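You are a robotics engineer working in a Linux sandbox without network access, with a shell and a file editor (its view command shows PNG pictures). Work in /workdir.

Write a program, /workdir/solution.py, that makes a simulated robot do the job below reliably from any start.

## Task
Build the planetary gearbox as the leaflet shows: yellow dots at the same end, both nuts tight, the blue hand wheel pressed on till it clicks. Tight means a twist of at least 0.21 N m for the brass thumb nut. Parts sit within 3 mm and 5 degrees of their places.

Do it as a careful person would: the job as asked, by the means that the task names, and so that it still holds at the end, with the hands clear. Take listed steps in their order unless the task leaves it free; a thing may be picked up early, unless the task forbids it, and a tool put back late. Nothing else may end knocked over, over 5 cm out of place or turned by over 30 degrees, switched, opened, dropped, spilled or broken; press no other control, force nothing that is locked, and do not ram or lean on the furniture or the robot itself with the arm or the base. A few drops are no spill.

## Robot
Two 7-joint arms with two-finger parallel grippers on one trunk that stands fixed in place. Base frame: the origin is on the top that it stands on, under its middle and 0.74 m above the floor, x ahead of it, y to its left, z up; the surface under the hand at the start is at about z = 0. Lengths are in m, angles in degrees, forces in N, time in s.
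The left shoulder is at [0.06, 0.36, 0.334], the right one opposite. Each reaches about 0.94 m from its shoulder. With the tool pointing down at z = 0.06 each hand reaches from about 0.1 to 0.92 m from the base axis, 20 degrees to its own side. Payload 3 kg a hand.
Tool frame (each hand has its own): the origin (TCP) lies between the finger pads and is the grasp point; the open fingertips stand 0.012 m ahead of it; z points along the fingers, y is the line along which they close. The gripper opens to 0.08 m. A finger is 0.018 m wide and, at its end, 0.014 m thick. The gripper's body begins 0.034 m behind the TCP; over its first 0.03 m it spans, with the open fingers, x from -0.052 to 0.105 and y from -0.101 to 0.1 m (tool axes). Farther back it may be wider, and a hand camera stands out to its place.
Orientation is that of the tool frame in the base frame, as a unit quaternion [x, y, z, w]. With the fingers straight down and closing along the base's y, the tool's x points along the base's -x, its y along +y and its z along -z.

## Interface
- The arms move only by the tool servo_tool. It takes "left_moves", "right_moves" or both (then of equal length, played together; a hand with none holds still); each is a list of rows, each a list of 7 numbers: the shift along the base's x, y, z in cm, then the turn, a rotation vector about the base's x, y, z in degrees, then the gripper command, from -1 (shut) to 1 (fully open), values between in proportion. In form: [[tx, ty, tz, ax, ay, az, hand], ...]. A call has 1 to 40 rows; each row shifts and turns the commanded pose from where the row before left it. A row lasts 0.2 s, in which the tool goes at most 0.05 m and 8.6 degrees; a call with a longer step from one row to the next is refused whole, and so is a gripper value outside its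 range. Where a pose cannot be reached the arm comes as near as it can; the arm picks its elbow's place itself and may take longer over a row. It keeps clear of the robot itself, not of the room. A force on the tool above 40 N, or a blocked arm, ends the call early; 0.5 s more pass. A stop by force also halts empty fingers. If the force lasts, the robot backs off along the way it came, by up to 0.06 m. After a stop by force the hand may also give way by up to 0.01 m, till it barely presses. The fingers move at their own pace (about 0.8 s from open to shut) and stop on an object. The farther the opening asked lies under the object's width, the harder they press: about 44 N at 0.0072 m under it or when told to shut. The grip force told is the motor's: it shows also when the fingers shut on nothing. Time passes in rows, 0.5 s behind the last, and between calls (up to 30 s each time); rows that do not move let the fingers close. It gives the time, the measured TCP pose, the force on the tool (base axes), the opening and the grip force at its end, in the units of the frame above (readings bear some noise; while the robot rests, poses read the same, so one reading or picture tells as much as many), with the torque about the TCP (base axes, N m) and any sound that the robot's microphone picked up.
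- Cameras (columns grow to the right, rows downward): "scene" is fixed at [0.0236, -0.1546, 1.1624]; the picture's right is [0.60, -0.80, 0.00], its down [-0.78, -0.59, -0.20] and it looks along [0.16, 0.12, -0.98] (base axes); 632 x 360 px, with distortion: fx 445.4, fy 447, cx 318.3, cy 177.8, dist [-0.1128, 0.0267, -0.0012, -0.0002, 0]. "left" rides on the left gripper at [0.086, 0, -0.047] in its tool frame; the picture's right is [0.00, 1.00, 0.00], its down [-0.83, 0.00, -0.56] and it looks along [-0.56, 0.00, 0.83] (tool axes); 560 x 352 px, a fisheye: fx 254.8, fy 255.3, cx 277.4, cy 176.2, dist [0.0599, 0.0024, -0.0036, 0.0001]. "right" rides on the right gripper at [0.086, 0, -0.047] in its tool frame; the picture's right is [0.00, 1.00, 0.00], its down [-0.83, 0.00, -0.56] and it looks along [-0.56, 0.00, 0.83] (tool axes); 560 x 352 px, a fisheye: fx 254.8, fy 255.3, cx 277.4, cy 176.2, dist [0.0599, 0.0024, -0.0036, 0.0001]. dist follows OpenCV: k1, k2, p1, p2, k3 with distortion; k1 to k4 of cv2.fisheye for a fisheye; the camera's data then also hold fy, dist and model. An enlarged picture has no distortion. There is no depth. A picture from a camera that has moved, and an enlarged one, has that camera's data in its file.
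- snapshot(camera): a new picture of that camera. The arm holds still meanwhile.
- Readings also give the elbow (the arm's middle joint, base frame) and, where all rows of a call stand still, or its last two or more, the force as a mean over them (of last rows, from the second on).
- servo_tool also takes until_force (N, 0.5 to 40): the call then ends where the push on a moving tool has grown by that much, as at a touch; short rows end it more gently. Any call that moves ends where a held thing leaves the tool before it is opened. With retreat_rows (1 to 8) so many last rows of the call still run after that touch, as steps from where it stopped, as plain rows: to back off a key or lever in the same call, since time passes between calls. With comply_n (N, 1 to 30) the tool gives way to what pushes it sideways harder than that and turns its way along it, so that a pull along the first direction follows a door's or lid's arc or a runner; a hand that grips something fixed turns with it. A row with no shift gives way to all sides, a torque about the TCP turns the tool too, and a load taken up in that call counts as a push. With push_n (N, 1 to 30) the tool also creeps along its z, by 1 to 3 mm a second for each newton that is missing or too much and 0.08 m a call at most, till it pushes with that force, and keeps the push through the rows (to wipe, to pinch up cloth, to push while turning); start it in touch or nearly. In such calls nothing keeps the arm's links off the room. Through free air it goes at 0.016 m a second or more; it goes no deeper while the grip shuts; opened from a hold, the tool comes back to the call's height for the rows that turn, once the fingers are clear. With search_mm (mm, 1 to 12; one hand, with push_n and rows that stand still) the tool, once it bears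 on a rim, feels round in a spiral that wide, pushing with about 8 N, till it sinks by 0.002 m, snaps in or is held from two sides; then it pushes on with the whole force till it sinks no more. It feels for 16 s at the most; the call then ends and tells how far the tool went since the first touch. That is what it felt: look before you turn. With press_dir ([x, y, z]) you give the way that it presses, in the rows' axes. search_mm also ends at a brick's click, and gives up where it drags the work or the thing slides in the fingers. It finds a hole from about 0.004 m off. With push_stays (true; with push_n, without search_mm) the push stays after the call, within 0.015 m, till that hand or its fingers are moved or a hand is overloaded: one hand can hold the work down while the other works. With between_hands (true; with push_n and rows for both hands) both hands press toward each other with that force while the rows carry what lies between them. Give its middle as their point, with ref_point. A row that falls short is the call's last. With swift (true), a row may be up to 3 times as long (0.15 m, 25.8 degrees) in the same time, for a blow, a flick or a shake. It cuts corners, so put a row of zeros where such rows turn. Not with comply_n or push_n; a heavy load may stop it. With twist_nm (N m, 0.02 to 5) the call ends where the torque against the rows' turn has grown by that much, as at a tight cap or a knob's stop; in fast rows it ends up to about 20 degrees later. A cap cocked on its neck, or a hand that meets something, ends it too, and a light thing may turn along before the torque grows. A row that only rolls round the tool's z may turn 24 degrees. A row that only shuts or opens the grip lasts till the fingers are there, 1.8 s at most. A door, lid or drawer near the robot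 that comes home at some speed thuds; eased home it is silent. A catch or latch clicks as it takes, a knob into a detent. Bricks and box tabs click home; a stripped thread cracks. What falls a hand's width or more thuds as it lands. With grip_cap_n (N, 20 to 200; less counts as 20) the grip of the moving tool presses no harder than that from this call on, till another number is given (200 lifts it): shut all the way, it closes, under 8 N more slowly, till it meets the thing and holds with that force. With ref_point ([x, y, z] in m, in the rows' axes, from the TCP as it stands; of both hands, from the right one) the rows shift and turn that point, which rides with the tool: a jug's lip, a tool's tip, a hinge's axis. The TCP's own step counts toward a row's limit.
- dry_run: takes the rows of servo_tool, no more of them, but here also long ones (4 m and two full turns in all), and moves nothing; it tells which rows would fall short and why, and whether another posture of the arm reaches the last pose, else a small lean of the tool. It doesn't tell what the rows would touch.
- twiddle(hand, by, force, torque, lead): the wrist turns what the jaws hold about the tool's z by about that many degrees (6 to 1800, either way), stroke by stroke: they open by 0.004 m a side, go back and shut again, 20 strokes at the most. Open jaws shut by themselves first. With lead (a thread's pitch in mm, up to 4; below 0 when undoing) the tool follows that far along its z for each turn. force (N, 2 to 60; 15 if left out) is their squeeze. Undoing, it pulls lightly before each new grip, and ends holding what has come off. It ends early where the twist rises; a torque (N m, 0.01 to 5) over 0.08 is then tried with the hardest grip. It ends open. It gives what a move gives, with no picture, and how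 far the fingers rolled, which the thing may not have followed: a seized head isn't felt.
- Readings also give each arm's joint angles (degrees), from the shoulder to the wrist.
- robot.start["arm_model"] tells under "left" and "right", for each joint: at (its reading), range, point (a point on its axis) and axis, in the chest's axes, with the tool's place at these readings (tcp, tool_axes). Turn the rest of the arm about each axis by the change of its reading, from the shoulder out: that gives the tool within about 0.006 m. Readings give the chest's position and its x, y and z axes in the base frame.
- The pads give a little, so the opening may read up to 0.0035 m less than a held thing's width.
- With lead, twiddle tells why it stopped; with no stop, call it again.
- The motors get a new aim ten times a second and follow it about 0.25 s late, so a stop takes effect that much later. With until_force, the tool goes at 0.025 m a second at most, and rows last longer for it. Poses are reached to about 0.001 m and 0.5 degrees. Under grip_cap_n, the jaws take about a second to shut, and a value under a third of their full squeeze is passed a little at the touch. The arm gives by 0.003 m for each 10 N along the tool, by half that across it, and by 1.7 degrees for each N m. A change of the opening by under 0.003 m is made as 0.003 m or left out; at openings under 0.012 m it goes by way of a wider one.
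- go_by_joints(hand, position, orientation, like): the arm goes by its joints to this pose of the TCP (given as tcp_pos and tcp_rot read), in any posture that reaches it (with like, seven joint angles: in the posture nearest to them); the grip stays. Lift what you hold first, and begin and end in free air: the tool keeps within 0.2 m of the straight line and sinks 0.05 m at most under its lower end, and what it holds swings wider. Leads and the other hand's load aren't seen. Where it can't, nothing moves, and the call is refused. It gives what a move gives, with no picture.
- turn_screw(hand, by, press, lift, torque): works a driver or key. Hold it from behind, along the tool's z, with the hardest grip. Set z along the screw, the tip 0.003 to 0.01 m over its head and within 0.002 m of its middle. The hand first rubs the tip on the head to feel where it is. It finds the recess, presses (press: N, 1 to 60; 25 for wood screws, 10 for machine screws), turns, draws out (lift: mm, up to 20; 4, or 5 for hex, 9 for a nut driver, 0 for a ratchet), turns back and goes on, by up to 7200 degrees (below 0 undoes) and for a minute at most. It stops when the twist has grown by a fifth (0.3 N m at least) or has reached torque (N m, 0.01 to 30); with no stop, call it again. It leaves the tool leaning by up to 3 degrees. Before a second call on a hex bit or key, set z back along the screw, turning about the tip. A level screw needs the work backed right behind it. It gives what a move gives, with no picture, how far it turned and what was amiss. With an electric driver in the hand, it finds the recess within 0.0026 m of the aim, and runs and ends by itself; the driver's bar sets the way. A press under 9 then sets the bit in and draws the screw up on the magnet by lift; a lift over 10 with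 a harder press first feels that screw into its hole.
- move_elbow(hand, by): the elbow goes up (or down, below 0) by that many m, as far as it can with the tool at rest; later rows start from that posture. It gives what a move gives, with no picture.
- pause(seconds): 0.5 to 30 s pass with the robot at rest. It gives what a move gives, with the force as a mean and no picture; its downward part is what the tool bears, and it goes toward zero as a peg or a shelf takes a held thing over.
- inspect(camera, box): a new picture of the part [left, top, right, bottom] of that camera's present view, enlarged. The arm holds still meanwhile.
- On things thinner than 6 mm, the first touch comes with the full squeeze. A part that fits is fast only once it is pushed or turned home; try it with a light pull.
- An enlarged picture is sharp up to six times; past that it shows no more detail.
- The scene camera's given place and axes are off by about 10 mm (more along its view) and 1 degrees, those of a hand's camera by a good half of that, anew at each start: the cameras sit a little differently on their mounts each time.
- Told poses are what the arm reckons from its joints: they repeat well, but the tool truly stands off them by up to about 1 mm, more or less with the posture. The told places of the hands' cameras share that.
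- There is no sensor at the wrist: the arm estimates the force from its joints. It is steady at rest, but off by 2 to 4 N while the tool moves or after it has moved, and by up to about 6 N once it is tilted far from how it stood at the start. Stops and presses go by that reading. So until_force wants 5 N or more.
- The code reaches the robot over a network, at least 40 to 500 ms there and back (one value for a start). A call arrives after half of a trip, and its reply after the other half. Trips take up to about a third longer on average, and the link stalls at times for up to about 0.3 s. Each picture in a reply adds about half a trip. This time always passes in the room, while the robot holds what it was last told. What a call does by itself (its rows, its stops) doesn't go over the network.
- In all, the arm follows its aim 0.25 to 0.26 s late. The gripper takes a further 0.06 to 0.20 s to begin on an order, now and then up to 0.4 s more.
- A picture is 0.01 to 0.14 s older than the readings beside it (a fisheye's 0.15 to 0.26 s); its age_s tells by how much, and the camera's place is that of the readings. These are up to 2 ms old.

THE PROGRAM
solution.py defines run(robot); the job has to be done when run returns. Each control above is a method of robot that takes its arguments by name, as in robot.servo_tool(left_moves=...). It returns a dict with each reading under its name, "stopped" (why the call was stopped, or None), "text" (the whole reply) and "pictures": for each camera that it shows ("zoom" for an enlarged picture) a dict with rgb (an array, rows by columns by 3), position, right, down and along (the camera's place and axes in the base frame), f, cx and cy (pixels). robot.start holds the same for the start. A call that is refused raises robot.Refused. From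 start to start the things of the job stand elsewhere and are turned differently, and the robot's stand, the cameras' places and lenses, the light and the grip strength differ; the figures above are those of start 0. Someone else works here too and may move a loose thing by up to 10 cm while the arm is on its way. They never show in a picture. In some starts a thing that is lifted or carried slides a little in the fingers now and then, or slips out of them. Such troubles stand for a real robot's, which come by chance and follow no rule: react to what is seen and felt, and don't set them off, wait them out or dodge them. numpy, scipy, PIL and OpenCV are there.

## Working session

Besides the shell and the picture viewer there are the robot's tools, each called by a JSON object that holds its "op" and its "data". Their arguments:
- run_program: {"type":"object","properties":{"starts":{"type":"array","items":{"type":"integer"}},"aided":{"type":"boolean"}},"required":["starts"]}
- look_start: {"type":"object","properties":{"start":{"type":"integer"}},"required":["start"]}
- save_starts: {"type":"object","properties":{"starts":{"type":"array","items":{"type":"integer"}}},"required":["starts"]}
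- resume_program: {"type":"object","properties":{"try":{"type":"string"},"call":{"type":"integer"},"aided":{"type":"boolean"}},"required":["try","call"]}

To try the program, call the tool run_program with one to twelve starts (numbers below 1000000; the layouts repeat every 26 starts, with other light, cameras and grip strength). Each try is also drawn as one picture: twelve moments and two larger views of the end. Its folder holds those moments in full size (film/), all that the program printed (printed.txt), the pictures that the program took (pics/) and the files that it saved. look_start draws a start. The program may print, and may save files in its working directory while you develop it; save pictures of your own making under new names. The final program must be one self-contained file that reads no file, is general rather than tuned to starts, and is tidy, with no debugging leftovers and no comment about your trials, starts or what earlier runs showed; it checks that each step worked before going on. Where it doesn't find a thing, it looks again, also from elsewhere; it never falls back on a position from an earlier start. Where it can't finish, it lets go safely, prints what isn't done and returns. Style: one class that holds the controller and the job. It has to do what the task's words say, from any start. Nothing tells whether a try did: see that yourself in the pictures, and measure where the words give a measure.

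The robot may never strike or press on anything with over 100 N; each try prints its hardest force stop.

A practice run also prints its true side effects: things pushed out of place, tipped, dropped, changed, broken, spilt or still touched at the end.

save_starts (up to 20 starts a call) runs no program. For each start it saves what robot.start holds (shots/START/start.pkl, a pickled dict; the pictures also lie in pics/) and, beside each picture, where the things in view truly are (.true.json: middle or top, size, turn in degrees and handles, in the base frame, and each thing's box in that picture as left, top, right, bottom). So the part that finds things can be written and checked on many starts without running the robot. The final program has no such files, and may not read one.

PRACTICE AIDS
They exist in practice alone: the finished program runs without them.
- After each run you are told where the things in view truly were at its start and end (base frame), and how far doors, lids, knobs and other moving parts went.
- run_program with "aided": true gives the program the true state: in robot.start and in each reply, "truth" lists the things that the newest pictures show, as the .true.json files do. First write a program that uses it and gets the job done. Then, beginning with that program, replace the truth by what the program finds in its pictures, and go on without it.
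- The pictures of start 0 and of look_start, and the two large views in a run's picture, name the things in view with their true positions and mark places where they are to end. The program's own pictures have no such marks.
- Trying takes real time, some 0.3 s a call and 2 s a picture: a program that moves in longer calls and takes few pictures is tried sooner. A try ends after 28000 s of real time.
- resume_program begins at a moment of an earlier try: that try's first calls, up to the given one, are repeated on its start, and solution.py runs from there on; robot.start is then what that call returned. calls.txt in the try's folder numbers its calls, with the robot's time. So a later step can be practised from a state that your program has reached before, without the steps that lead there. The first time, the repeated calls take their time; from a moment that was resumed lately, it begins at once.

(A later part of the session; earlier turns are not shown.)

```bash
cd /workdir; cat src/a_head.py
```

```text
"""Builds the planetary gearbox of the leaflet with two arms and their hand cameras.

Parts are found by fitting their edges to enlarged pictures. Before each part goes
on, the same camera measures both the part in the fingers and the base under it.
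Lengths are in m and angles in degrees, but the shapes of the parts are in mm.
"""
from itertools import islice
from types import SimpleNamespace

import cv2
import numpy as np
from scipy import ndimage
from scipy.optimize import least_squares
from scipy.spatial.distance import cdist
from scipy.spatial.transform import Rotation

MM = 0.001
HANDS = ('left', 'right')


# ---------------------------------------------------------------- geometry

def turn(axis, degrees):
    """Rotation matrices about a base axis."""
    a = np.radians(np.asarray(degrees, float))
    i, j = {'x': (1, 2), 'y': (2, 0), 'z': (0, 1)}[axis]
    m = np.tile(np.eye(3), a.shape + (1, 1))
    m[..., i, i] = m[..., j, j] = np.cos(a)
    m[..., j, i] = np.sin(a)
    m[..., i, j] = -np.sin(a)
    return m


def frame(position=(0, 0, 0), rotation=np.eye(3)):
    """Poses as 4 x 4 matrices."""
    shape = np.broadcast_shapes(np.shape(position)[:-1], np.shape(rotation)[:-2])
    pose = np.tile(np.eye(4), shape + (1, 1))
    pose[..., :3, :3], pose[..., :3, 3] = rotation, position
    return pose


def upright(position, yaw=0.0):
    return frame(position, turn('z', yaw))


def on_table(pose):
    return upright(pose[:3, 3] * [1, 1, 0], yaw_of(pose))


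def pointing_down(position, yaw=0.0, lean=0.0):
    """Tool poses; at yaw 0 the camera looks along +x, and lean turns it downward."""
    return frame(position, turn('z', yaw) @ turn('y', 180.0 + np.asarray(lean)))


def shifted(pose, by):
    return frame(pose[..., :3, 3] + by, pose[..., :3, :3])


def swung(pose, degrees, about=np.zeros(3)):
    """Poses turned about the upright through a point on their own axes."""
    return frame(carry(pose, about[None])[0], turn('z', degrees) @ pose[:3, :3]) @ frame(-about)


def raised(pose, by):
    return shifted(pose, [0, 0, by])


def nudged(pose, step):
    """A pose shifted along its own axes and turned about them (radians)."""
    return pose @ frame(step[:3], Rotation.from_rotvec(step[3:]).as_matrix())


def difference(a, b):
    """The step for nudged() that leads from pose a to pose b."""
    d = inverse(a) @ b
    return np.r_[d[:3, 3], Rotation.from_matrix(d[:3, :3]).as_rotvec()]


def inverse(pose):
    return np.linalg.inv(pose)


def transposed(m):
    return np.swapaxes(m, -1, -2)


def carry(pose, points):
    return points @ transposed(pose[..., :3, :3]) + pose[..., None, :3, 3]


def yaw_of(pose):
    return np.degrees(np.arctan2(-pose[..., 0, 1], pose[..., 1, 1]))


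def tilt_of(pose):
    return np.degrees(np.arctan2(length(pose[..., :2, 2]), pose[..., 2, 2]))


def length(v):
    return np.linalg.norm(v, axis=-1)


def unit(v):
    return v / (length(v)[..., None] + 1e-12)


def heading(degrees):
    a = np.radians(degrees)
    return np.stack([np.cos(a), np.sin(a), 0 * a], -1)


def apart(a, b):
    """Level distance between two poses."""
    return length(a[..., :2, 3] - b[..., :2, 3])


def lattice(*axes):
    return np.stack(np.meshgrid(*axes, indexing='ij'), -1).reshape(-1, len(axes)).astype(float)


# ---------------------------------------------------------------- the parts

ALWAYS, NEAR, FAR = 0, 1, -1  # on which side of a part an edge shows


def circle(radius, z, at=(0, 0), side=ALWAYS, span=(0, 360), count=40):
    """Edge samples: point, tangent and side."""
    a = span[0] + (np.arange(count) + 0.5) / count * (span[1] - span[0])
    return np.c_[(heading(a) * radius + [*at, z]) * MM, heading(a + 90), np.full(count, side)]


def line(a, b, z, side=ALWAYS, count=12):
    a, b = np.array([*a, z]) * MM, np.array([*b, z]) * MM
    points = a + (np.arange(count)[:, None] + 0.5) / count * (b - a)
    return np.c_[points, np.tile([*unit(b - a), side], (count, 1))]


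def shape(edges, columns, fallen=False, **more):
    """A part: its edges, and the upright columns (x, y, radius, foot, top) that fill it."""
    columns = np.array(columns, float) * MM
    screens = columns[(columns[:, 4] - columns[:, 3] > 13 * MM) | fallen] + np.array([0, 0, -0.8, 0.5, -0.5]) * MM
    return SimpleNamespace(edges=np.concatenate(edges), columns=columns, screens=screens, fallen=fallen,
                           height=columns[:, 4].max(), radius=(length(columns[:, :2]) + columns[:, 2]).max(), **more)


def fallen_shape(drums, bores, tilts, teeth=()):
    """A round part as seen from any side: drums (radius, foot, top), and the tilts at which it comes to rest."""
    rims = [(radius - 0.2, z) for radius, *ends in drums for z in ends] + list(bores)
    widest = max([*drums, *teeth])
    return shape([circle(radius, z, count=int(4 * radius)) for radius, z in rims],
                 [(0, 0, *drum) for drum in [*drums, *teeth]],
                 fallen=True, tilts=tilts, count=0, grip=(max(2 * widest[0], drums[-1][2]), np.mean(widest[1:])))


POSTS = ((70, 0), (-62, 0))
PINS = [tuple(27 * heading(a)[:2]) for a in (0, 120, 240)]
PLATE = ((89.8, -54.8), (89.8, 54.8), (-89.8, 54.8), (-89.8, -54.8))
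PLATE_TOP = 14
BRIDGE_EDGES = [circle(4.5, 8, (53, 0), count=20),
                circle(11.4, 7.8, POSTS[0], FAR, (-110, 110), 16), circle(11.4, 7.8, POSTS[1], FAR, (70, 290), 16),
                circle(11.4, 0.3, POSTS[0], NEAR, (-110, 110), 16), circle(11.4, 0.3, POSTS[1], NEAR, (70, 290), 16),
                *[line(a, b, z, side) for z, side in ((7.8, FAR), (0.3, NEAR)) for a, b in (
                    ((34, -9.9), (62, -9.9)), ((62, 9.9), (34, 9.9)),
                    ((-54, -9.9), (-34, -9.9)), ((-34, 9.9), (-54, 9.9)))],
                *[circle(4.2, 7, post, count=12) for post in POSTS]]
BRIDGE_COLUMNS = [(x, 0, 11.4, 0, 8) for x in (-62, -51, -40, -29, 29, 39, 49, 60, 70)]
RING_EDGES = [circle(48.3, 9.7, count=80), circle(48.3, 0.5, side=NEAR, count=80), circle(44.2, 10, count=80)]
RING_COLUMNS = [(0, 0, 48.5, 20, 24.3)]

# Redness, blueness and brightness against the table: the usual values, and how far they may stray.
TINTS = {
    'yellow': ((0.09, -0.32, -0.1), (0.08, 0.14, 0.9)),
    'brass': ((0.15, -0.3, -0.2), (0.12, 0.14, 1.3)),
    'orange': ((0.32, -0.15, -0.2), (0.15, 0.11, 0.9)),
    'red': ((0.52, -0.03, -0.6), (0.25, 0.1, 0.9)),
    'green': ((-0.28, -0.25, -0.7), (0.18, 0.16, 1.0)),
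    'blue': ((-0.22, 0.18, -0.1), (0.13, 0.12, 1.0)),
    'white': ((0, 0, 0.2), (0.05, 0.07, 0.65)),
    'grey': ((0, 0.02, -0.35), (0.06, 0.08, 0.6)),
    'steel': ((0, 0, 0.2), (0.05, 0.1, 1.2)),
    'black': ((0, 0, -1.4), (0.08, 0.12, 0.9)),
}

# mark: height, middle and radii of the circles by which a part is spotted on the table.
# tints: radii of rings round the mark, and their colours.
# grip: width between the pads, and height of the TCP over the part's foot.
PARTS = {
    'base': shape(
        [circle(6.1, 14, (74.5, -36), count=32), circle(4, 43.6, count=20),
         *[circle(4, 30.6, pin, count=20) for pin in PINS], *[circle(3.0, 98.8, post, count=16) for post in POSTS],
         *[line(PLATE[i - 1], PLATE[i], z, side, 30) for i in range(4) for z, side in ((12.8, FAR), (3.6, NEAR))]],
        [(0, 0, 4, 0, 45), *[(*pin, 4, 0, 32) for pin in PINS], *[(*post, 4, 0, 99) for post in POSTS],
         *[(x, y, 12, 0, 12) for x, y in lattice(np.linspace(-79, 79, 9), np.linspace(-44, 44, 5))]],
        mark=(14, (74.5, -36), (6.1,)), tints=((3, 'yellow'), (11, 'black')), count=1),
    'sun gear': shape(
        [circle(7.1, 19), circle(4.5, 18.8), circle(7.4, 10, side=NEAR), circle(9.5, 9.8)],
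        [(0, 0, 7.4, 0, 19), (0, 0, 13.5, 0, 8)],
        mark=(19, (0, 0), (7.3, 4.4)), tints=((5.9, 'yellow'),), count=1, grip=(14.8, 23.5)),
    'planet gear': shape(
        [circle(8.7, 19), circle(4.6, 18.9), circle(9, 10, side=NEAR), circle(12.3, 10)],
        [(0, 0, 9, 0, 19), (0, 0, 16.5, 0, 8)],
        mark=(19, (0, 0), (8.8, 4.4)), tints=((6.6, 'orange'),), count=6, grip=(18, 23.5)),
    'lower ring gear': shape(
        [*RING_EDGES, circle(9.5, 43.3), circle(2.8, 63.8, count=12)],
        [*RING_COLUMNS, (0, 0, 13.5, 34, 41), (0, 0, 4, 43, 64)],
        mark=(10, (0, 0), (48.3,)), tints=((46.2, 'white'),), count=1, grip=(8, 57.5)),
    'spacer sleeve': shape(
        [circle(8.8, 25), circle(5.5, 25.4), circle(4.3, 24.2), circle(8.8, 0.4, side=NEAR)],
        [(0, 0, 8.8, 0, 25.4)],
        mark=(25, (0, 0), (8.8, 4.8)), tints=((7.1, 'steel'),), count=4, grip=(17.6, 28)),
    'pin bridge': shape(
        [*BRIDGE_EDGES, circle(14, 8), *[circle(4, 25.2, pin, count=12) for pin in PINS],
         *[circle(32, z, side=side, span=(a, a + 130), count=24)
           for a in (25, 205) for z, side in ((7.8, FAR), (0.3, NEAR))]],
        [*BRIDGE_COLUMNS, (0, 0, 32, 0, 8), *[(*pin, 4, 0, 26) for pin in PINS]],
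        mark=(8, (53, 0), (4.5,)), tints=((2, 'yellow'), (7.5, 'grey')), count=1, grip=(64, 14)),
    'upper ring gear': shape(
        [*RING_EDGES, circle(6.2, 53.3), circle(12.5, 24.3)],
        [*RING_COLUMNS, (0, 0, 7.5, 24, 53.3)],
        mark=(10, (0, 0), (48.3,)), tints=((46.2, 'green'),), count=1, grip=(15, 47)),
    'bearing bridge': shape(
        [*BRIDGE_EDGES, circle(17.6, 7.5), circle(10.4, 2.7),
         *[circle(23.7, z, side=side, span=(a, a + 120), count=24)
           for a in (30, 210) for z, side in ((7.8, FAR), (0.3, NEAR))]],
        [*BRIDGE_COLUMNS, (0, 0, 23.7, 0, 2.5)],
        mark=(8, (53, 0), (4.5,)), tints=((2, 'yellow'), (7.5, 'red')), count=1, grip=(47.4, 14)),
    'ball bearing': shape(
        [circle(17.3, 10.8), circle(14.5, 11), circle(10.5, 11), circle(7.7, 10.8), circle(17.5, 0.4, side=NEAR)],
        [(0, 0, 17.5, 0, 11)],
        mark=(11, (0, 0), (17.3, 14.5, 10.5, 7.7)), tints=((16, 'steel'),), count=1, grip=(35, 18)),
    'thumb nut': shape(
        [circle(12.9, 15), circle(4.3, 15), circle(13.7, 5.3, side=NEAR)],
        [(0, 0, 14, 5, 15)],
        mark=(15, (0, 0), (13.4, 4.3)), tints=((9, 'brass'),), count=2, grip=(28, 17)),
    'hand wheel': shape(
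        [circle(19.2, 19, side=FAR, count=60), circle(19.3, 18, side=NEAR), circle(19.5, 0.5, side=NEAR, count=60)],
        [(0, 0, 20, 0, 19.5)],
        mark=(19, (0, 0), (19.4,)), tints=((12, 'blue'),), count=1, grip=(39, 17)),
}
KINDS = list(PARTS)
PARTS.update({
    'spokes': shape([line((turn('z', a) @ [15, y, 0])[:2], (turn('z', a) @ [47, y, 0])[:2], 23.8)
                     for a in (0, 120, 240) for y in (-5.8, 5.8)], [*RING_COLUMNS, (0, 0, 13.5, 24, 41)], count=0),
    'fallen sun gear': fallen_shape([(9.6, 0, 10), (7.4, 10, 19)], [(4.5, 0), (4.5, 19)], (90, 124, 180), [(13.3, 2, 8)]),
    'fallen planet gear': fallen_shape([(12.3, 0, 10), (9, 10, 19)], [(4.5, 0), (4.5, 19)], (90, 132, 180), [(16.3, 2, 8)]),
    'fallen spacer sleeve': fallen_shape([(8.8, 0, 25.4)], [(4.8, 0), (4.8, 25.4)], (90,)),
    'fallen ball bearing': fallen_shape([(17.5, 0, 11)], lattice((7.7, 10.5, 14.5), (0, 11)), (90,)),
    'fallen thumb nut': fallen_shape([(8.5, 0, 5), (13.8, 5, 15)], [(4.3, 0), (4.3, 15)], (90, 180)),
    'fallen hand wheel': fallen_shape([(19.6, 0, 19)], [(7.6, 0)], (90, 180)),
})


def middle_of(part):
    return carry(part.pose, np.array([[0, 0, PARTS[part.kind].height / 2]]))[0]


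# The leaflet's steps: the part, its places on the base, the height of its foot when it is home and
# when it first meets what it goes onto, and how far it may be left to slide where the hand has no room.
STEPS = [SimpleNamespace(kind=kind, seat=upright(np.array([*place, home]) * MM),
                         entry=(entry - home) * MM, slide=slide * MM)
         for kind, places, home, entry, slide in (
             ('sun gear', [(0, 0)], 14, 45, 12),
             ('planet gear', PINS, 14, 32, 0),
             ('lower ring gear', [(0, 0)], 14, 32, 0),
             ('spacer sleeve', POSTS, 14, 99, 32),
             ('pin bridge', [(0, 0)], 39.1, 99, 0),
             ('planet gear', PINS, 47.1, 66, 0),
             ('upper ring gear', [(0, 0)], 47.1, 66, 0),
             ('spacer sleeve', POSTS, 47.1, 99, 4),
             ('bearing bridge', [(0, 0)], 72.2, 101, 0),
             ('ball bearing', [(0, 0)], 74.9, 101, 0),
             ('thumb nut', POSTS, 79.9, 99, 0),
             ('hand wheel', [(0, 0)], 86.6, 101, 0))
         for place in places]
OVER_TABLE, OVER_POSTS = 0.08, 0.125  # heights of a part's foot from which it is lowered
PITCH, THREAD = 1.25 * MM, 8 * MM  # of the posts' thread: its pitch, and how far a nut runs down it
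FREE_END = {'thumb nut': THREAD + 2.5 * MM, 'hand wheel': 10 * MM}  # heights at which these stop sliding
GIVE = 0.3 * MM  # how far the arm gives for each N
TIGHT = 0.22  # N m
PLANET_TEETH, RING_TEETH = 15, 42
LARGE = 0.04  # radius over which a part is a ring gear, a bridge or the base
FOOT_ROOM = (0.098, 0.107)  # radius that the robot keeps clear round the foot of each arm: least and greatest
LEANS = (0, 15, -15, 30, -30, 45, 55)  # of the tool, in the order in which they are tried
DETOUR = 6.0  # what it costs to set a part down on its way, against the strain of awkward grips


# ---------------------------------------------------------------- the robot

JOINT_AXES = 'zyzyzyz'
CAMERA_TURN = np.array([[0, -0.8273, -0.5617], [1, 0, 0], [0, -0.5617, 0.8273]])
PARKED = np.array([0, -40, 0, 100, 0, 80, -30.0])

# Balls that cover an arm: link (7 is the tool), centre in that link's frame, radius.
ARM_BALLS = np.array([
    *[(0, 0, y, 0, 0.06) for y in (-0.075, 0, 0.075)], (1, 0, 0, 0.11, 0.062), (1, 0, 0, 0.17, 0.06),
    (1, 0, 0, 0.23, 0.06), (2, 0.03, 0, -0.03, 0.06), *[(3, 0, y, 0, 0.056) for y in (-0.06, 0, 0.06)],
    (3, -0.06, 0, 0.06, 0.06), (3, -0.0825, 0, 0.12, 0.06), (4, 0, 0, -0.19, 0.06),
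    *[(4, 0, y, z, r) for s in (-1, 1)
      for y, z, r in ((0.05 * s, -0.15, 0.04), (0.075 * s, -0.08, 0.035), (0.08 * s, 0, 0.05))],
    (5, 0, 0, 0, 0.055), *[(5, -0.088, 0, z, 0.046) for z in (-0.04, 0, 0.04)],
    (7, 0, 0, -0.13, 0.046), (7, 0, 0, -0.09, 0.036), *[(7, 0, y, -0.08, 0.03) for y in (-0.074, -0.04, 0.04, 0.074)],
    (7, 0, 0.04, -0.125, 0.032), (7, 0, 0.068, -0.126, 0.028), (7, 0, -0.055, -0.11, 0.018), (7, 0, -0.085, -0.11, 0.018)])
ARM_LINKS = ARM_BALLS[:, 0].astype(int)

# Points on the gripper's body, its side box and its camera, and on one finger with the jaws shut.
BODY_POINTS = MM * np.concatenate([
    lattice(np.linspace(-16, 16, 6), np.linspace(-98, 98, 32), [-35]),
    lattice([-21, 21], np.linspace(-101, 101, 26), [-44, -60]),
    lattice([-10, 0, 10], [-102, 102], [-44, -60]),
    lattice(np.linspace(-52, -28, 5), np.linspace(-16, 16, 6), [-46]), lattice([-52], [-16, 0, 16], [-62, -82]),
    [(x, y, z) for y in np.linspace(-13, 13, 5)
     for x, z in ((69, -62), (74, -58), (80, -55), (85, -51), (91, -47), (98, -52), (105, -57), (105, -68), (84, -82))],
    [(x, 0, -95 + x / 2.4) for x in range(30, 70, 7)]])
FINGER_POINTS = MM * np.concatenate([
    lattice(np.linspace(-9, 9, 5), np.linspace(0, 14, 4), [12]), lattice([-9, 0, 9], [0, 7, 14], [-5]),
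    lattice([-10, 0, 10], [20], [-16]), lattice([-10, 0, 10], [12, 26], [-27])])

# Balls that cover the mast, and the foot of an arm (from the ground under its shoulder).
MAST_BALLS = np.array([(0, 0, 0.01, 0.055), (0, 0, 0.04, 0.053), (-0.05, 0, 0.95, 0.13),
                       *[(x, y, 0.105, 0.018) for x in np.linspace(-0.07, 0.058, 7) for y in (-0.015, 0.015)],
                       *[(-0.02 * z, 0, z, 0.026) for z in np.arange(0.13, 0.85, 0.03)]])
FOOT_BALLS = np.array([(0, 0, 0, 0.075), (0, 0, 0.04, 0.068), (-0.06, 0, 0.08, 0.06),
                       *[(0, 0, z, 0.059) for z in (0.08, 0.12, 0.16, 0.2, 0.24, 0.28)],
                       *[(x, y, 0.02, 0.055) for x in (-0.05, -0.1) for y in (-0.04, 0.04)]])

# The map of the table top: corner, cell size and number of cells along x and y.
MAP_CORNER, MAP_CELL, MAP_SHAPE = np.array([0.0, -1.0]), 0.0025, (296, 680)
MAP_POINTS = lattice(*[MAP_CORNER[i] + MAP_CELL * np.arange(MAP_SHAPE[i]) for i in (0, 1)], [0]).reshape(*MAP_SHAPE, 3)
MAP_X, MAP_Y = MAP_POINTS[..., 0], MAP_POINTS[..., 1]
MAP_MIDDLE = (np.abs(MAP_X - 0.27) < 0.17) & (np.abs(MAP_Y + 0.08) < 0.36)
LEAFLET_SLOPE = np.tan(np.radians(60))

# Where each hand first looks at the table.
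SURVEY = {'left': [(0.17, 0.3), (0.46, 0.3), (0.46, 0.03), (0.17, 0.03)],
          'right': [(0.17, -0.24), (0.46, -0.24), (0.46, -0.5), (0.15, -0.52), (0.42, -0.74)]}
```

```bash
cd /workdir; cat src/g_rescue.py; cat dev/dbg.py; cat dev/driver.py; cat dev/off.py; cat solution.py
```

```text
    # ------------------------------------------------------------ fallen parts

    def rests(self, kind, place):
        """The poses in which a part may rest with its middle over a place."""
        poses = []
        for tilt in (0, *PARTS[kind].tilts):
            lying = frame(rotation=turn('y', tilt)) @ frame([0, 0, -PARTS[kind].height / 2])
            lying = raised(lying, -self.columns_of(kind, lying)[:, 3].min())
            poses += list(upright(place, np.arange(0, 360, 12 if tilt % 180 else 360)) @ lying)
        return np.array(poses)

    def place_of(self, part):
        """The point under the middle of a resting part."""
        return np.r_[middle_of(part)[:2], self.columns_of(part.kind, part.pose)[:, 3].min()]

    def odd_places(self, view, kind):
        """Places on the table and on the base's plate where a view shows something new in the colour of a part."""
        seen, bare = self.table_in(view)
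        table = MAP_POINTS[::6, ::6][(seen & ~bare & (self.bare | self.explained(0.018)))[::6, ::6]]
        plate = carry(self.base, lattice(np.arange(-80, 81, 16), np.arange(-48, 49, 16), [PLATE_TOP]) * MM)
        places = np.r_[table, plate[self.sample(seen.astype(np.float32), self.map_cells(plate[None]))[0] > 0.9]]
        middles = places + [0, 0, 0.015]
        free = (self.in_sight(middles, self.camera(view)[:3, 3], self.columns())
                & (self.room_gap(middles[:, None], 0) > 0.015) & (self.column_gap(places[:, None], 0, self.columns()) > 0))
        white, colour = self.table_colour(view, bare), PARTS[kind].tints[0][1]
        return [place for place, middle in zip(places[free], middles[free])
                if any(self.tint_misfit(view, middle + 5 * MM * heading(way), [(3, colour)], white) < 1.2
                       for way in (0, 90, 180, 270))]

    def spot_fallen(self, view, kind):
        """The places of a view that look most like a part, however it lies."""
        known, shape = self.columns(), 'fallen ' + kind
        fits = [self.search([view], shape, self.rests(shape, place), 0.01, 1.2 * MM, [known[known[:, 4] > 0.015]])
                for place in self.odd_places(view, kind)]
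        fits = [fit for fit in fits if fit.score > 0.3 and self.column_gap(middle_of(fit)[None, None], 0, known)[0] > 0.006]
        return sorted(fits, key=lambda fit: -fit.score)

    def examine(self, kind, place):
        """How the part near a place rests, as close views from unlike sides show it; None where they show none."""
        shape, middle, known, views = 'fallen ' + kind, place + [0, 0, 0.012], self.columns(), []
        for hand in self.hands_for(place):
            if len(views) < 2:
                self.park(self.other(hand))
                self.arms[hand].opening = 0.08
                poses = self.viewpoints(hand, middle, 0.22, (0, 20, -12))
                eyes = (poses @ self.arms[hand].mount)[:, :3, 3]
                poses = poses[self.in_sight(np.tile(middle, (len(eyes), 1)), eyes, known)]
                views += islice(self.views_from(hand, poses, middle, 0.04), 3)
        fit = views and self.search(views, shape, self.rests(shape, place), 0.009, 0.7 * MM, [known[known[:, 4] > 0.015]])
        self.note('examined', kind, place * 1000, len(views), fit and (fit.score, middle_of(fit) * 1000, tilt_of(fit.pose), yaw_of(fit.pose)))
        return fit if fit and fit.score > 0.43 and self.room_gap(middle_of(fit)[None, None], 0)[0] > 0.01 else None

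    def lowest_height(self, lean):
        """The least height of the TCP at which a leaning hand stays off the table."""
        heights = carry(pointing_down([0, 0, 0], 0, lean), self.hand_points(0.0))[:, 2]
        return max(5 * MM - heights[:len(BODY_POINTS)].min(), 2.5 * MM - heights.min())

    def low_grips(self, part, lean):
        """Tool poses on the axes of a fallen part that close across it or from end to end, or nearly so."""
        yaws = np.arange(0, 360, 10.0)
        yaws = yaws[(np.abs((yaws + 45) % 90 - 45) < 25) | (length(part.pose[:2, 2]) < 0.1)]
        widest = carry(part.pose, np.array([[0, 0, PARTS[part.kind].grip[1] * MM]]))
        tools = pointing_down(widest, yaw_of(part.pose) + yaws, lean)
        tools = shifted(tools, -4 * MM * tools[:, :3, 2])
        tools[:, 2, 3] = max(tools[0, 2, 3], self.place_of(part)[2] + self.lowest_height(lean))
        return inverse(part.pose) @ tools

    def righted(self, kind, grip):
        """The tool pose that sets a gripped part down at the origin as nearly upright as can be, and the tilt left."""
        leans = np.arange(-30, 51, 5.0)
        poses = pointing_down([0, 0, 0], 0, leans) @ inverse(grip)
        tilts = tilt_of(poses)
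        if 180 not in PARTS[kind].tilts:
            tilts = np.minimum(tilts, 180 - tilts)
        k = np.argmin(tilts + np.abs(leans) / 2)
        columns = self.columns_of(kind, poses[k])
        height = max(-columns[:, 3].min(), self.lowest_height(leans[k]))
        return pointing_down([*-columns[0, :2], height], 0, leans[k]), tilts[k]

    def plan_righting(self, part):
        """The best way to take up a fallen part and to set it down again, or None."""
        options = []
        for lean in (45, -30, 30, -15, 15, 0):
            grips = self.low_grips(part, lean)
            for hand in HANDS:
                for k, pick in self.table_stations(hand, part, grips).items():
                    down, tilt = self.righted(part.kind, grips[k])
                    options.append(SimpleNamespace(cost=pick.cost + tilt / 4, part=part, hand=hand, grip=grips[k],
                                                   joints=pick.joints, detour=True, down=down))
        return min(options, key=lambda option: option.cost, default=None)

    def stand_up(self, part, step):
        """Takes a fallen part to free table and turns it toward upright, and tells whether a hand gets at it."""
        plan = self.plan_righting(part)
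        if plan is None:
            return False
        self.note('RIGHTING', plan.hand, plan.cost, tilt_of(part.pose @ plan.grip), tilt_of(plan.down), self.righted(part.kind, plan.grip)[1])
        self.last_seen = [self.place_of(part)]
        self.pick(plan)
        if self.arms[plan.hand].load:
            self.arms[plan.hand].load.pose = inverse(plan.down)
            self.put_aside(plan.hand, step)
        for put in [put for put in self.loose if put.kind == part.kind]:
            self.last_seen = [self.place_of(put)]
            self.forget(put)
        return True

    def look_for(self, step):
        """Looks for the missing parts of a step's kind; tells whether one had to be stood up, and is to be found anew."""
        kind, examined = step.kind, []
        for view in self.look_again(lambda: kind not in self.missing(), self.last_seen):
            sightings = self.spot(view, self.map_table(view), self.missing())
            if self.dropped and 'fallen ' + kind in PARTS:
                standing = [part for part in sightings if part.kind == kind and self.is_new(part)]
                for guess in standing or self.spot_fallen(view, kind)[:6]:
                    place = guess.pose[:3, 3] if standing else self.place_of(guess)
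                    if all(length(place - old) > 0.02 for old in examined):
                        examined.append(place)
                        part = self.examine(kind, place)
                        if part and length(part.pose[:3, 2] - [0, 0, 1]) + abs(part.pose[2, 3]) < 0.005:
                            sightings.append(SimpleNamespace(kind=kind, pose=on_table(part.pose), score=2.0))
                            break
                        if part and self.stand_up(part, step):
                            return True
            self.take_stock(sightings)
        return False
import sys,time,pickle,os; sys.path.insert(0,'/workdir/dev')
from gb import *
np.set_printoptions(precision=2,suppress=True,linewidth=200)
class Counting:
    def __init__(s,r,n=0): s._r=r; s.n=n; s.start=r.start; s.Refused=r.Refused
    def __getattr__(s,k):
        f=getattr(s._r,k)
        def g(*a,**kw):
            try: r=f(*a,**kw)
            except s.Refused as e:
                print('REFUSED',k,np.round(kw.get('like',[]),0),str(e)[:200],file=s.log,flush=True); raise
            s.n+=1; s.last=r
            return r
        return g
STATE=('last_seen','arms','loose','fitted','base','seen','bare','wall_y','wall_x')
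class D(GearboxBuilder):
    quiet=False
    def __init__(s,robot,state=None):
        S=pickle.load(open(state,'rb')) if state else None
        r=Counting(robot,S['n'] if S else 0)
        if S: r.start=S['start']
        super().__init__(r); s.first=r.start; s.log=r.log=open('log.txt','w'); s.t0=time.time()
        if S:
            for k in S['keys']: setattr(s,k,S['keys'][k])
            s.now=robot.start; s.map_clutter(); s.dropped=S.get('dropped',False)
            for a in s.arms.values(): a.__dict__.setdefault('pivot',np.zeros(3))
    def note(s,*w):
        t=' '.join(str(np.round(x,2) if isinstance(x,(float,np.floating)) else x) for x in w)
        if time.time()-s.t0>getattr(s,'limit',3300) and not getattr(s,'over',0): s.over=1; raise Stuck('dev time limit')
        print(f"[{s.robot.n} {s.now['time_s']:.0f}s {time.time()-s.t0:.0f}r]",t,file=s.log,flush=True)
    def save(s,name):
        first={k:v for k,v in s.first.items() if k!='truth'}
        pickle.dump(dict(n=s.robot.n,dropped=s.dropped,start=first,keys={k:getattr(s,k) for k in STATE}),open(name+'.pkl','wb')); s.note('saved',name,round(time.time()-s.t0))
    def survey(s):
        if s.base is None: super().survey(); s.note('survey',s.missing(),s.wall_y,s.base[:2,3]*1000,yaw_of(s.base)); s.save('s0')
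    def build(s,step):
        i=[k for k,x in enumerate(STEPS) if x is step][0]
        if i<len(s.fitted): return
        if i>=getattr(s,'last',99): raise Stuck('dev stop')
        super().build(step); s.save(f's{i+1}')
    def look(s,*a,**k):
        v=super().look(*a,**k); v.n=s.robot.n; v.fits=[]; s.lasthand=v.hand
        pickle.dump(dict(vars(v),rgb=v.rgb.astype(np.uint8),mount=s.arms[v.hand].mount),open(f'view{v.n:03d}.pkl','wb'))
        return v
    def refine(s,view,kind,pose,spread,prior=None,blockers=(),**k):
        f=super().refine(view,kind,pose,spread,prior,blockers,**k)
        view.fits=[x for x in view.fits if x[0]!=kind]+[(kind,f.pose,blockers)]
        im=np.ascontiguousarray(np.clip(view.rgb*min(2.5,200/np.percentile(view.rgb,97)),0,255).astype(np.uint8)[...,::-1])
        for kd,p,bl in view.fits:
            for q in s.project(view,carry(p,s.visible_edges(view,kd,p,bl)[:,:3])): cv2.circle(im,tuple((q*16).round().astype(int).tolist()),14,(255,0,255) if kd=='base' else (0,255,0),-1,cv2.LINE_AA,4)
        cv2.putText(im,str(view.n),(4,22),0,.8,(255,255,255),2)
        cv2.imwrite(f'fit{view.n:03d}.jpg',im)
        return f
    def take_reply(s,hand,reply):
        if reply['stopped']: s.note('  stop:',reply['stopped'][:95])
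        for k in reply:
            if 'sound' in k or 'hear' in k: s.note('  SOUND',k,reply[k])
        T=reply.get('truth') or []; T=T['things'] if isinstance(T,dict) else T
        known=s.__dict__.setdefault('known',[])
        for t in T:
            c=np.array(t.get('centre',[9,9,9]))
            if c[0]>5 or min(np.hypot(*(c[:2]-np.array(reply[h+'_tcp_pos'][:2]))) for h in HANDS)<.02 and c[2]>.035: continue
            if s.base is not None and np.hypot(*(c[:2]-s.base[:2,3]))<.08 and 'base' not in t['name']: continue
            if not any(n==t['name'] and length(c-p)<.006 for n,p in known):
                known.append((t['name'],c))
                if s.robot.n>14 and getattr(s,'watch',0): s.note('  TRUTH new',t['name'],c*1000,t.get('size'),'tcp',np.array(reply[hand+'_tcp_pos'])*1000)
        s.watch=1
        return super().take_reply(hand,reply)
    def things(s):
        T=s.now.get('truth') or []; return T['things'] if isinstance(T,dict) else T
    def measure_load(s,hand):
        load=s.arms[hand].load; held=s.tool(hand)@load.pose
        for t in s.things():
            c=np.array(t.get('centre',[9,9,9]))
            if load.kind in t['name'] and length(c-held[:3,3])<.06: s.note('  true load',(c-held[:3,3])@s.tool(hand)[:3,:3]*1000,np.array(t.get('size'))*1000,{k:v for k,v in t.items() if k not in('name','centre','size','box','handles')})
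        return super().measure_load(hand)
    def tighten(s,hand,room):
        def nut():
            return [(t.get('yaw'),round(t['centre'][2]*1000,1)) for t in s.things() if 'nut' in t['name'] and 'centre' in t and length(np.array(t['centre'])-s.tool(hand)[:3,3])<.03]
        a=nut(); r=super().tighten(hand,room); s.note('  true nut',a,nut(),'room',room); return r
import os; os.environ['OMP_NUM_THREADS']='1'; os.environ['OPENBLAS_NUM_THREADS']='1'
import sys; sys.path.insert(0,'/workdir/dev')
from job import *
def run(robot):
    b=D(robot); b.limit=7000; b.work()
import sys,pickle,time,copy,json,glob; sys.path.insert(0,'/workdir/dev')
from gb import *
from montage import montage
def load(path):
    start,views=pickle.load(open(path,'rb'))[:2]
    for v in views: v.rgb=v.rgb.astype(np.float32)
    return GearboxBuilder(SimpleNamespace(start=start)),views
def bgr(v): return np.ascontiguousarray(np.clip(v.rgb,0,255).astype(np.uint8)[...,::-1])
def draw(b,v,im,kind,pose,col=(0,255,0),k=1,blockers=()):
    for p in b.project(v,carry(pose,b.visible_edges(v,kind,pose,blockers)[:,:3])):
        p=((p+.5)*k-.5).round().astype(int)
        if 0<=p[0]<im.shape[1] and 0<=p[1]<im.shape[0]: im[p[1],p[0]]=col
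def truth(s):
    out=[]
    for f in glob.glob(f'/workdir/shots/{s%26}/pics/*.true.json'):
        J=json.load(open(f)); J=J['things'] if isinstance(J,dict) else J
        for t in J:
            k=t['name'].replace('gearbox base','base'); p=t.get('centre')
            if p and not any(k==a and np.hypot(p[0]-q[0],p[1]-q[1])<.002 for a,q,_ in out): out.append((k,np.array(p),t))
    return out
np.set_printoptions(precision=2,suppress=True,linewidth=200)
def restore(path):
    S=pickle.load(open(path,'rb')); b=GearboxBuilder(SimpleNamespace(start=S['start']))
    for k in S['keys']: setattr(b,k,S['keys'][k])
    b.now=dict(b.now)
    for h in HANDS: b.now[h+'_joint angles']=list(PARKED)
    b.map_clutter(); return b
def showmap(b):
    H=(b.clutter<=0).sum(2)*5.0
    im=cv2.resize(np.dstack([H*0,H*.8,np.clip(H*4,0,255)]).astype(np.uint8),MAP_SHAPE[::-1],interpolation=0)
    im[b.bare]=np.maximum(im[b.bare],90); im[b.explained(0),0]=255; im[~b.seen,0]=120
    return np.ascontiguousarray(im[::-1,::-1])
def getview(b,run,n):
    d=pickle.load(open(f'/workdir/runs/{run}/view{n:03d}.pkl','rb')); v=SimpleNamespace(**d); v.slopes={}
    if v.rgb is not None: v.rgb=v.rgb.astype(np.float32); return v
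    vs=sorted(glob.glob(f'/workdir/runs/{run}/view*.pkl')); fs=sorted(glob.glob(f'/workdir/runs/{run}/pics/*_zoom.png'))[-len(vs):]
    v.rgb=cv2.imread(fs[vs.index(f'/workdir/runs/{run}/view{n:03d}.pkl')])[...,::-1].astype(np.float32); return v
def over(b,v,items,k=2,crop=None,gain=None):
    im=cv2.resize(np.ascontiguousarray(np.clip(v.rgb*(gain or min(2.5,200/np.percentile(v.rgb,97))),0,255).astype(np.uint8)[...,::-1]),None,fx=k,fy=k,interpolation=cv2.INTER_CUBIC)
    for kind,pose,col in items:
        for q in b.project(v,carry(pose,b.visible_edges(v,kind,pose)[:,:3])): cv2.circle(im,tuple((((q+.5)*k-.5)*16).round().astype(int).tolist()),14,col,-1,cv2.LINE_AA,4)
    return im if crop is None else im[crop[1]*k:crop[3]*k,crop[0]*k:crop[2]*k]
U=np.array([1000,1000,1000,57.3,57.3,57.3])
def gaps(b,hand,q,oq=None):
    q=np.array(q,float); L=b.link_poses(hand,q); c=b.ball_centres(L)[0]; r=ARM_BALLS[:,4]
    rb=b.robot_balls(hand,oq); nm=len(MAST_BALLS); na=len(ARM_BALLS)+4; nf=len(FOOT_BALLS)
    pts=carry(L[:,7],b.hand_points(.04))[0]; P=np.r_[c[ARM_LINKS>1],pts]; R=np.r_[r[ARM_LINKS>1],np.zeros(len(pts))]; K=np.r_[ARM_LINKS[ARM_LINKS>1],np.full(len(pts),8)]
    Dm=cdist(P,rb[:,:3])-rb[:,3]-R[:,None]; out={}
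    pole=np.arange(nm)[(MAST_BALLS[:,2]!=.105)]
    for n,idx in (('pole',pole),('plate',np.arange(nm)[MAST_BALLS[:,2]==.105]),('other',np.arange(nm,nm+na)),('lfoot',np.arange(nm+na,nm+na+nf)),('rfoot',np.arange(nm+na+nf,nm+na+2*nf))):
        d=Dm[:,idx].min(1); out[n]=(int(d.min()*1000),int(K[d.argmin()]))
    inner=ARM_LINKS<2; d=(cdist(P[K>3],c[inner])-r[inner]-R[K>3,None]).min(1); out['own']=(int(d.min()*1000),int(K[K>3][d.argmin()]))
    fore=(ARM_LINKS==4)|(ARM_LINKS==3); d=(cdist(P[K>6],c[fore])-r[fore]-R[K>6,None]).min(1); out['fore']=int(d.min()*1000)
    out['low']=int((P[:,2]-R)[K<7].min()*1000)
    return L[0,7,:3,3].round(3),out
def picview(b,run,n,hand,opening=.04):
    J=json.load(open(f'/workdir/runs/{run}/pics/{n:03d}_zoom.json')); rgb=cv2.imread(f'/workdir/runs/{run}/pics/{n:03d}_zoom.png')[...,::-1].astype(np.float32)
    tool=frame(J['position'],np.c_[J['right'],J['down'],J['along']])@inverse(b.arms[hand].told_mount)
    return SimpleNamespace(hand=hand,tool=tool,rgb=np.ascontiguousarray(rgb),f=J['f'],centre=np.array([J['cx'],J['cy']]),opening=opening,joints={h:PARKED for h in HANDS},slopes={})
def fresh(start): return GearboxBuilder(SimpleNamespace(start=pickle.load(open(f'/workdir/shots/{start}/start.pkl','rb'))))
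import os; os.environ['OMP_NUM_THREADS']='1'; os.environ['OPENBLAS_NUM_THREADS']='1'
import sys; sys.path.insert(0,'/workdir/dev')
from job import *
def run(robot):
    b=D(robot); b.limit=7000; b.survey()
```

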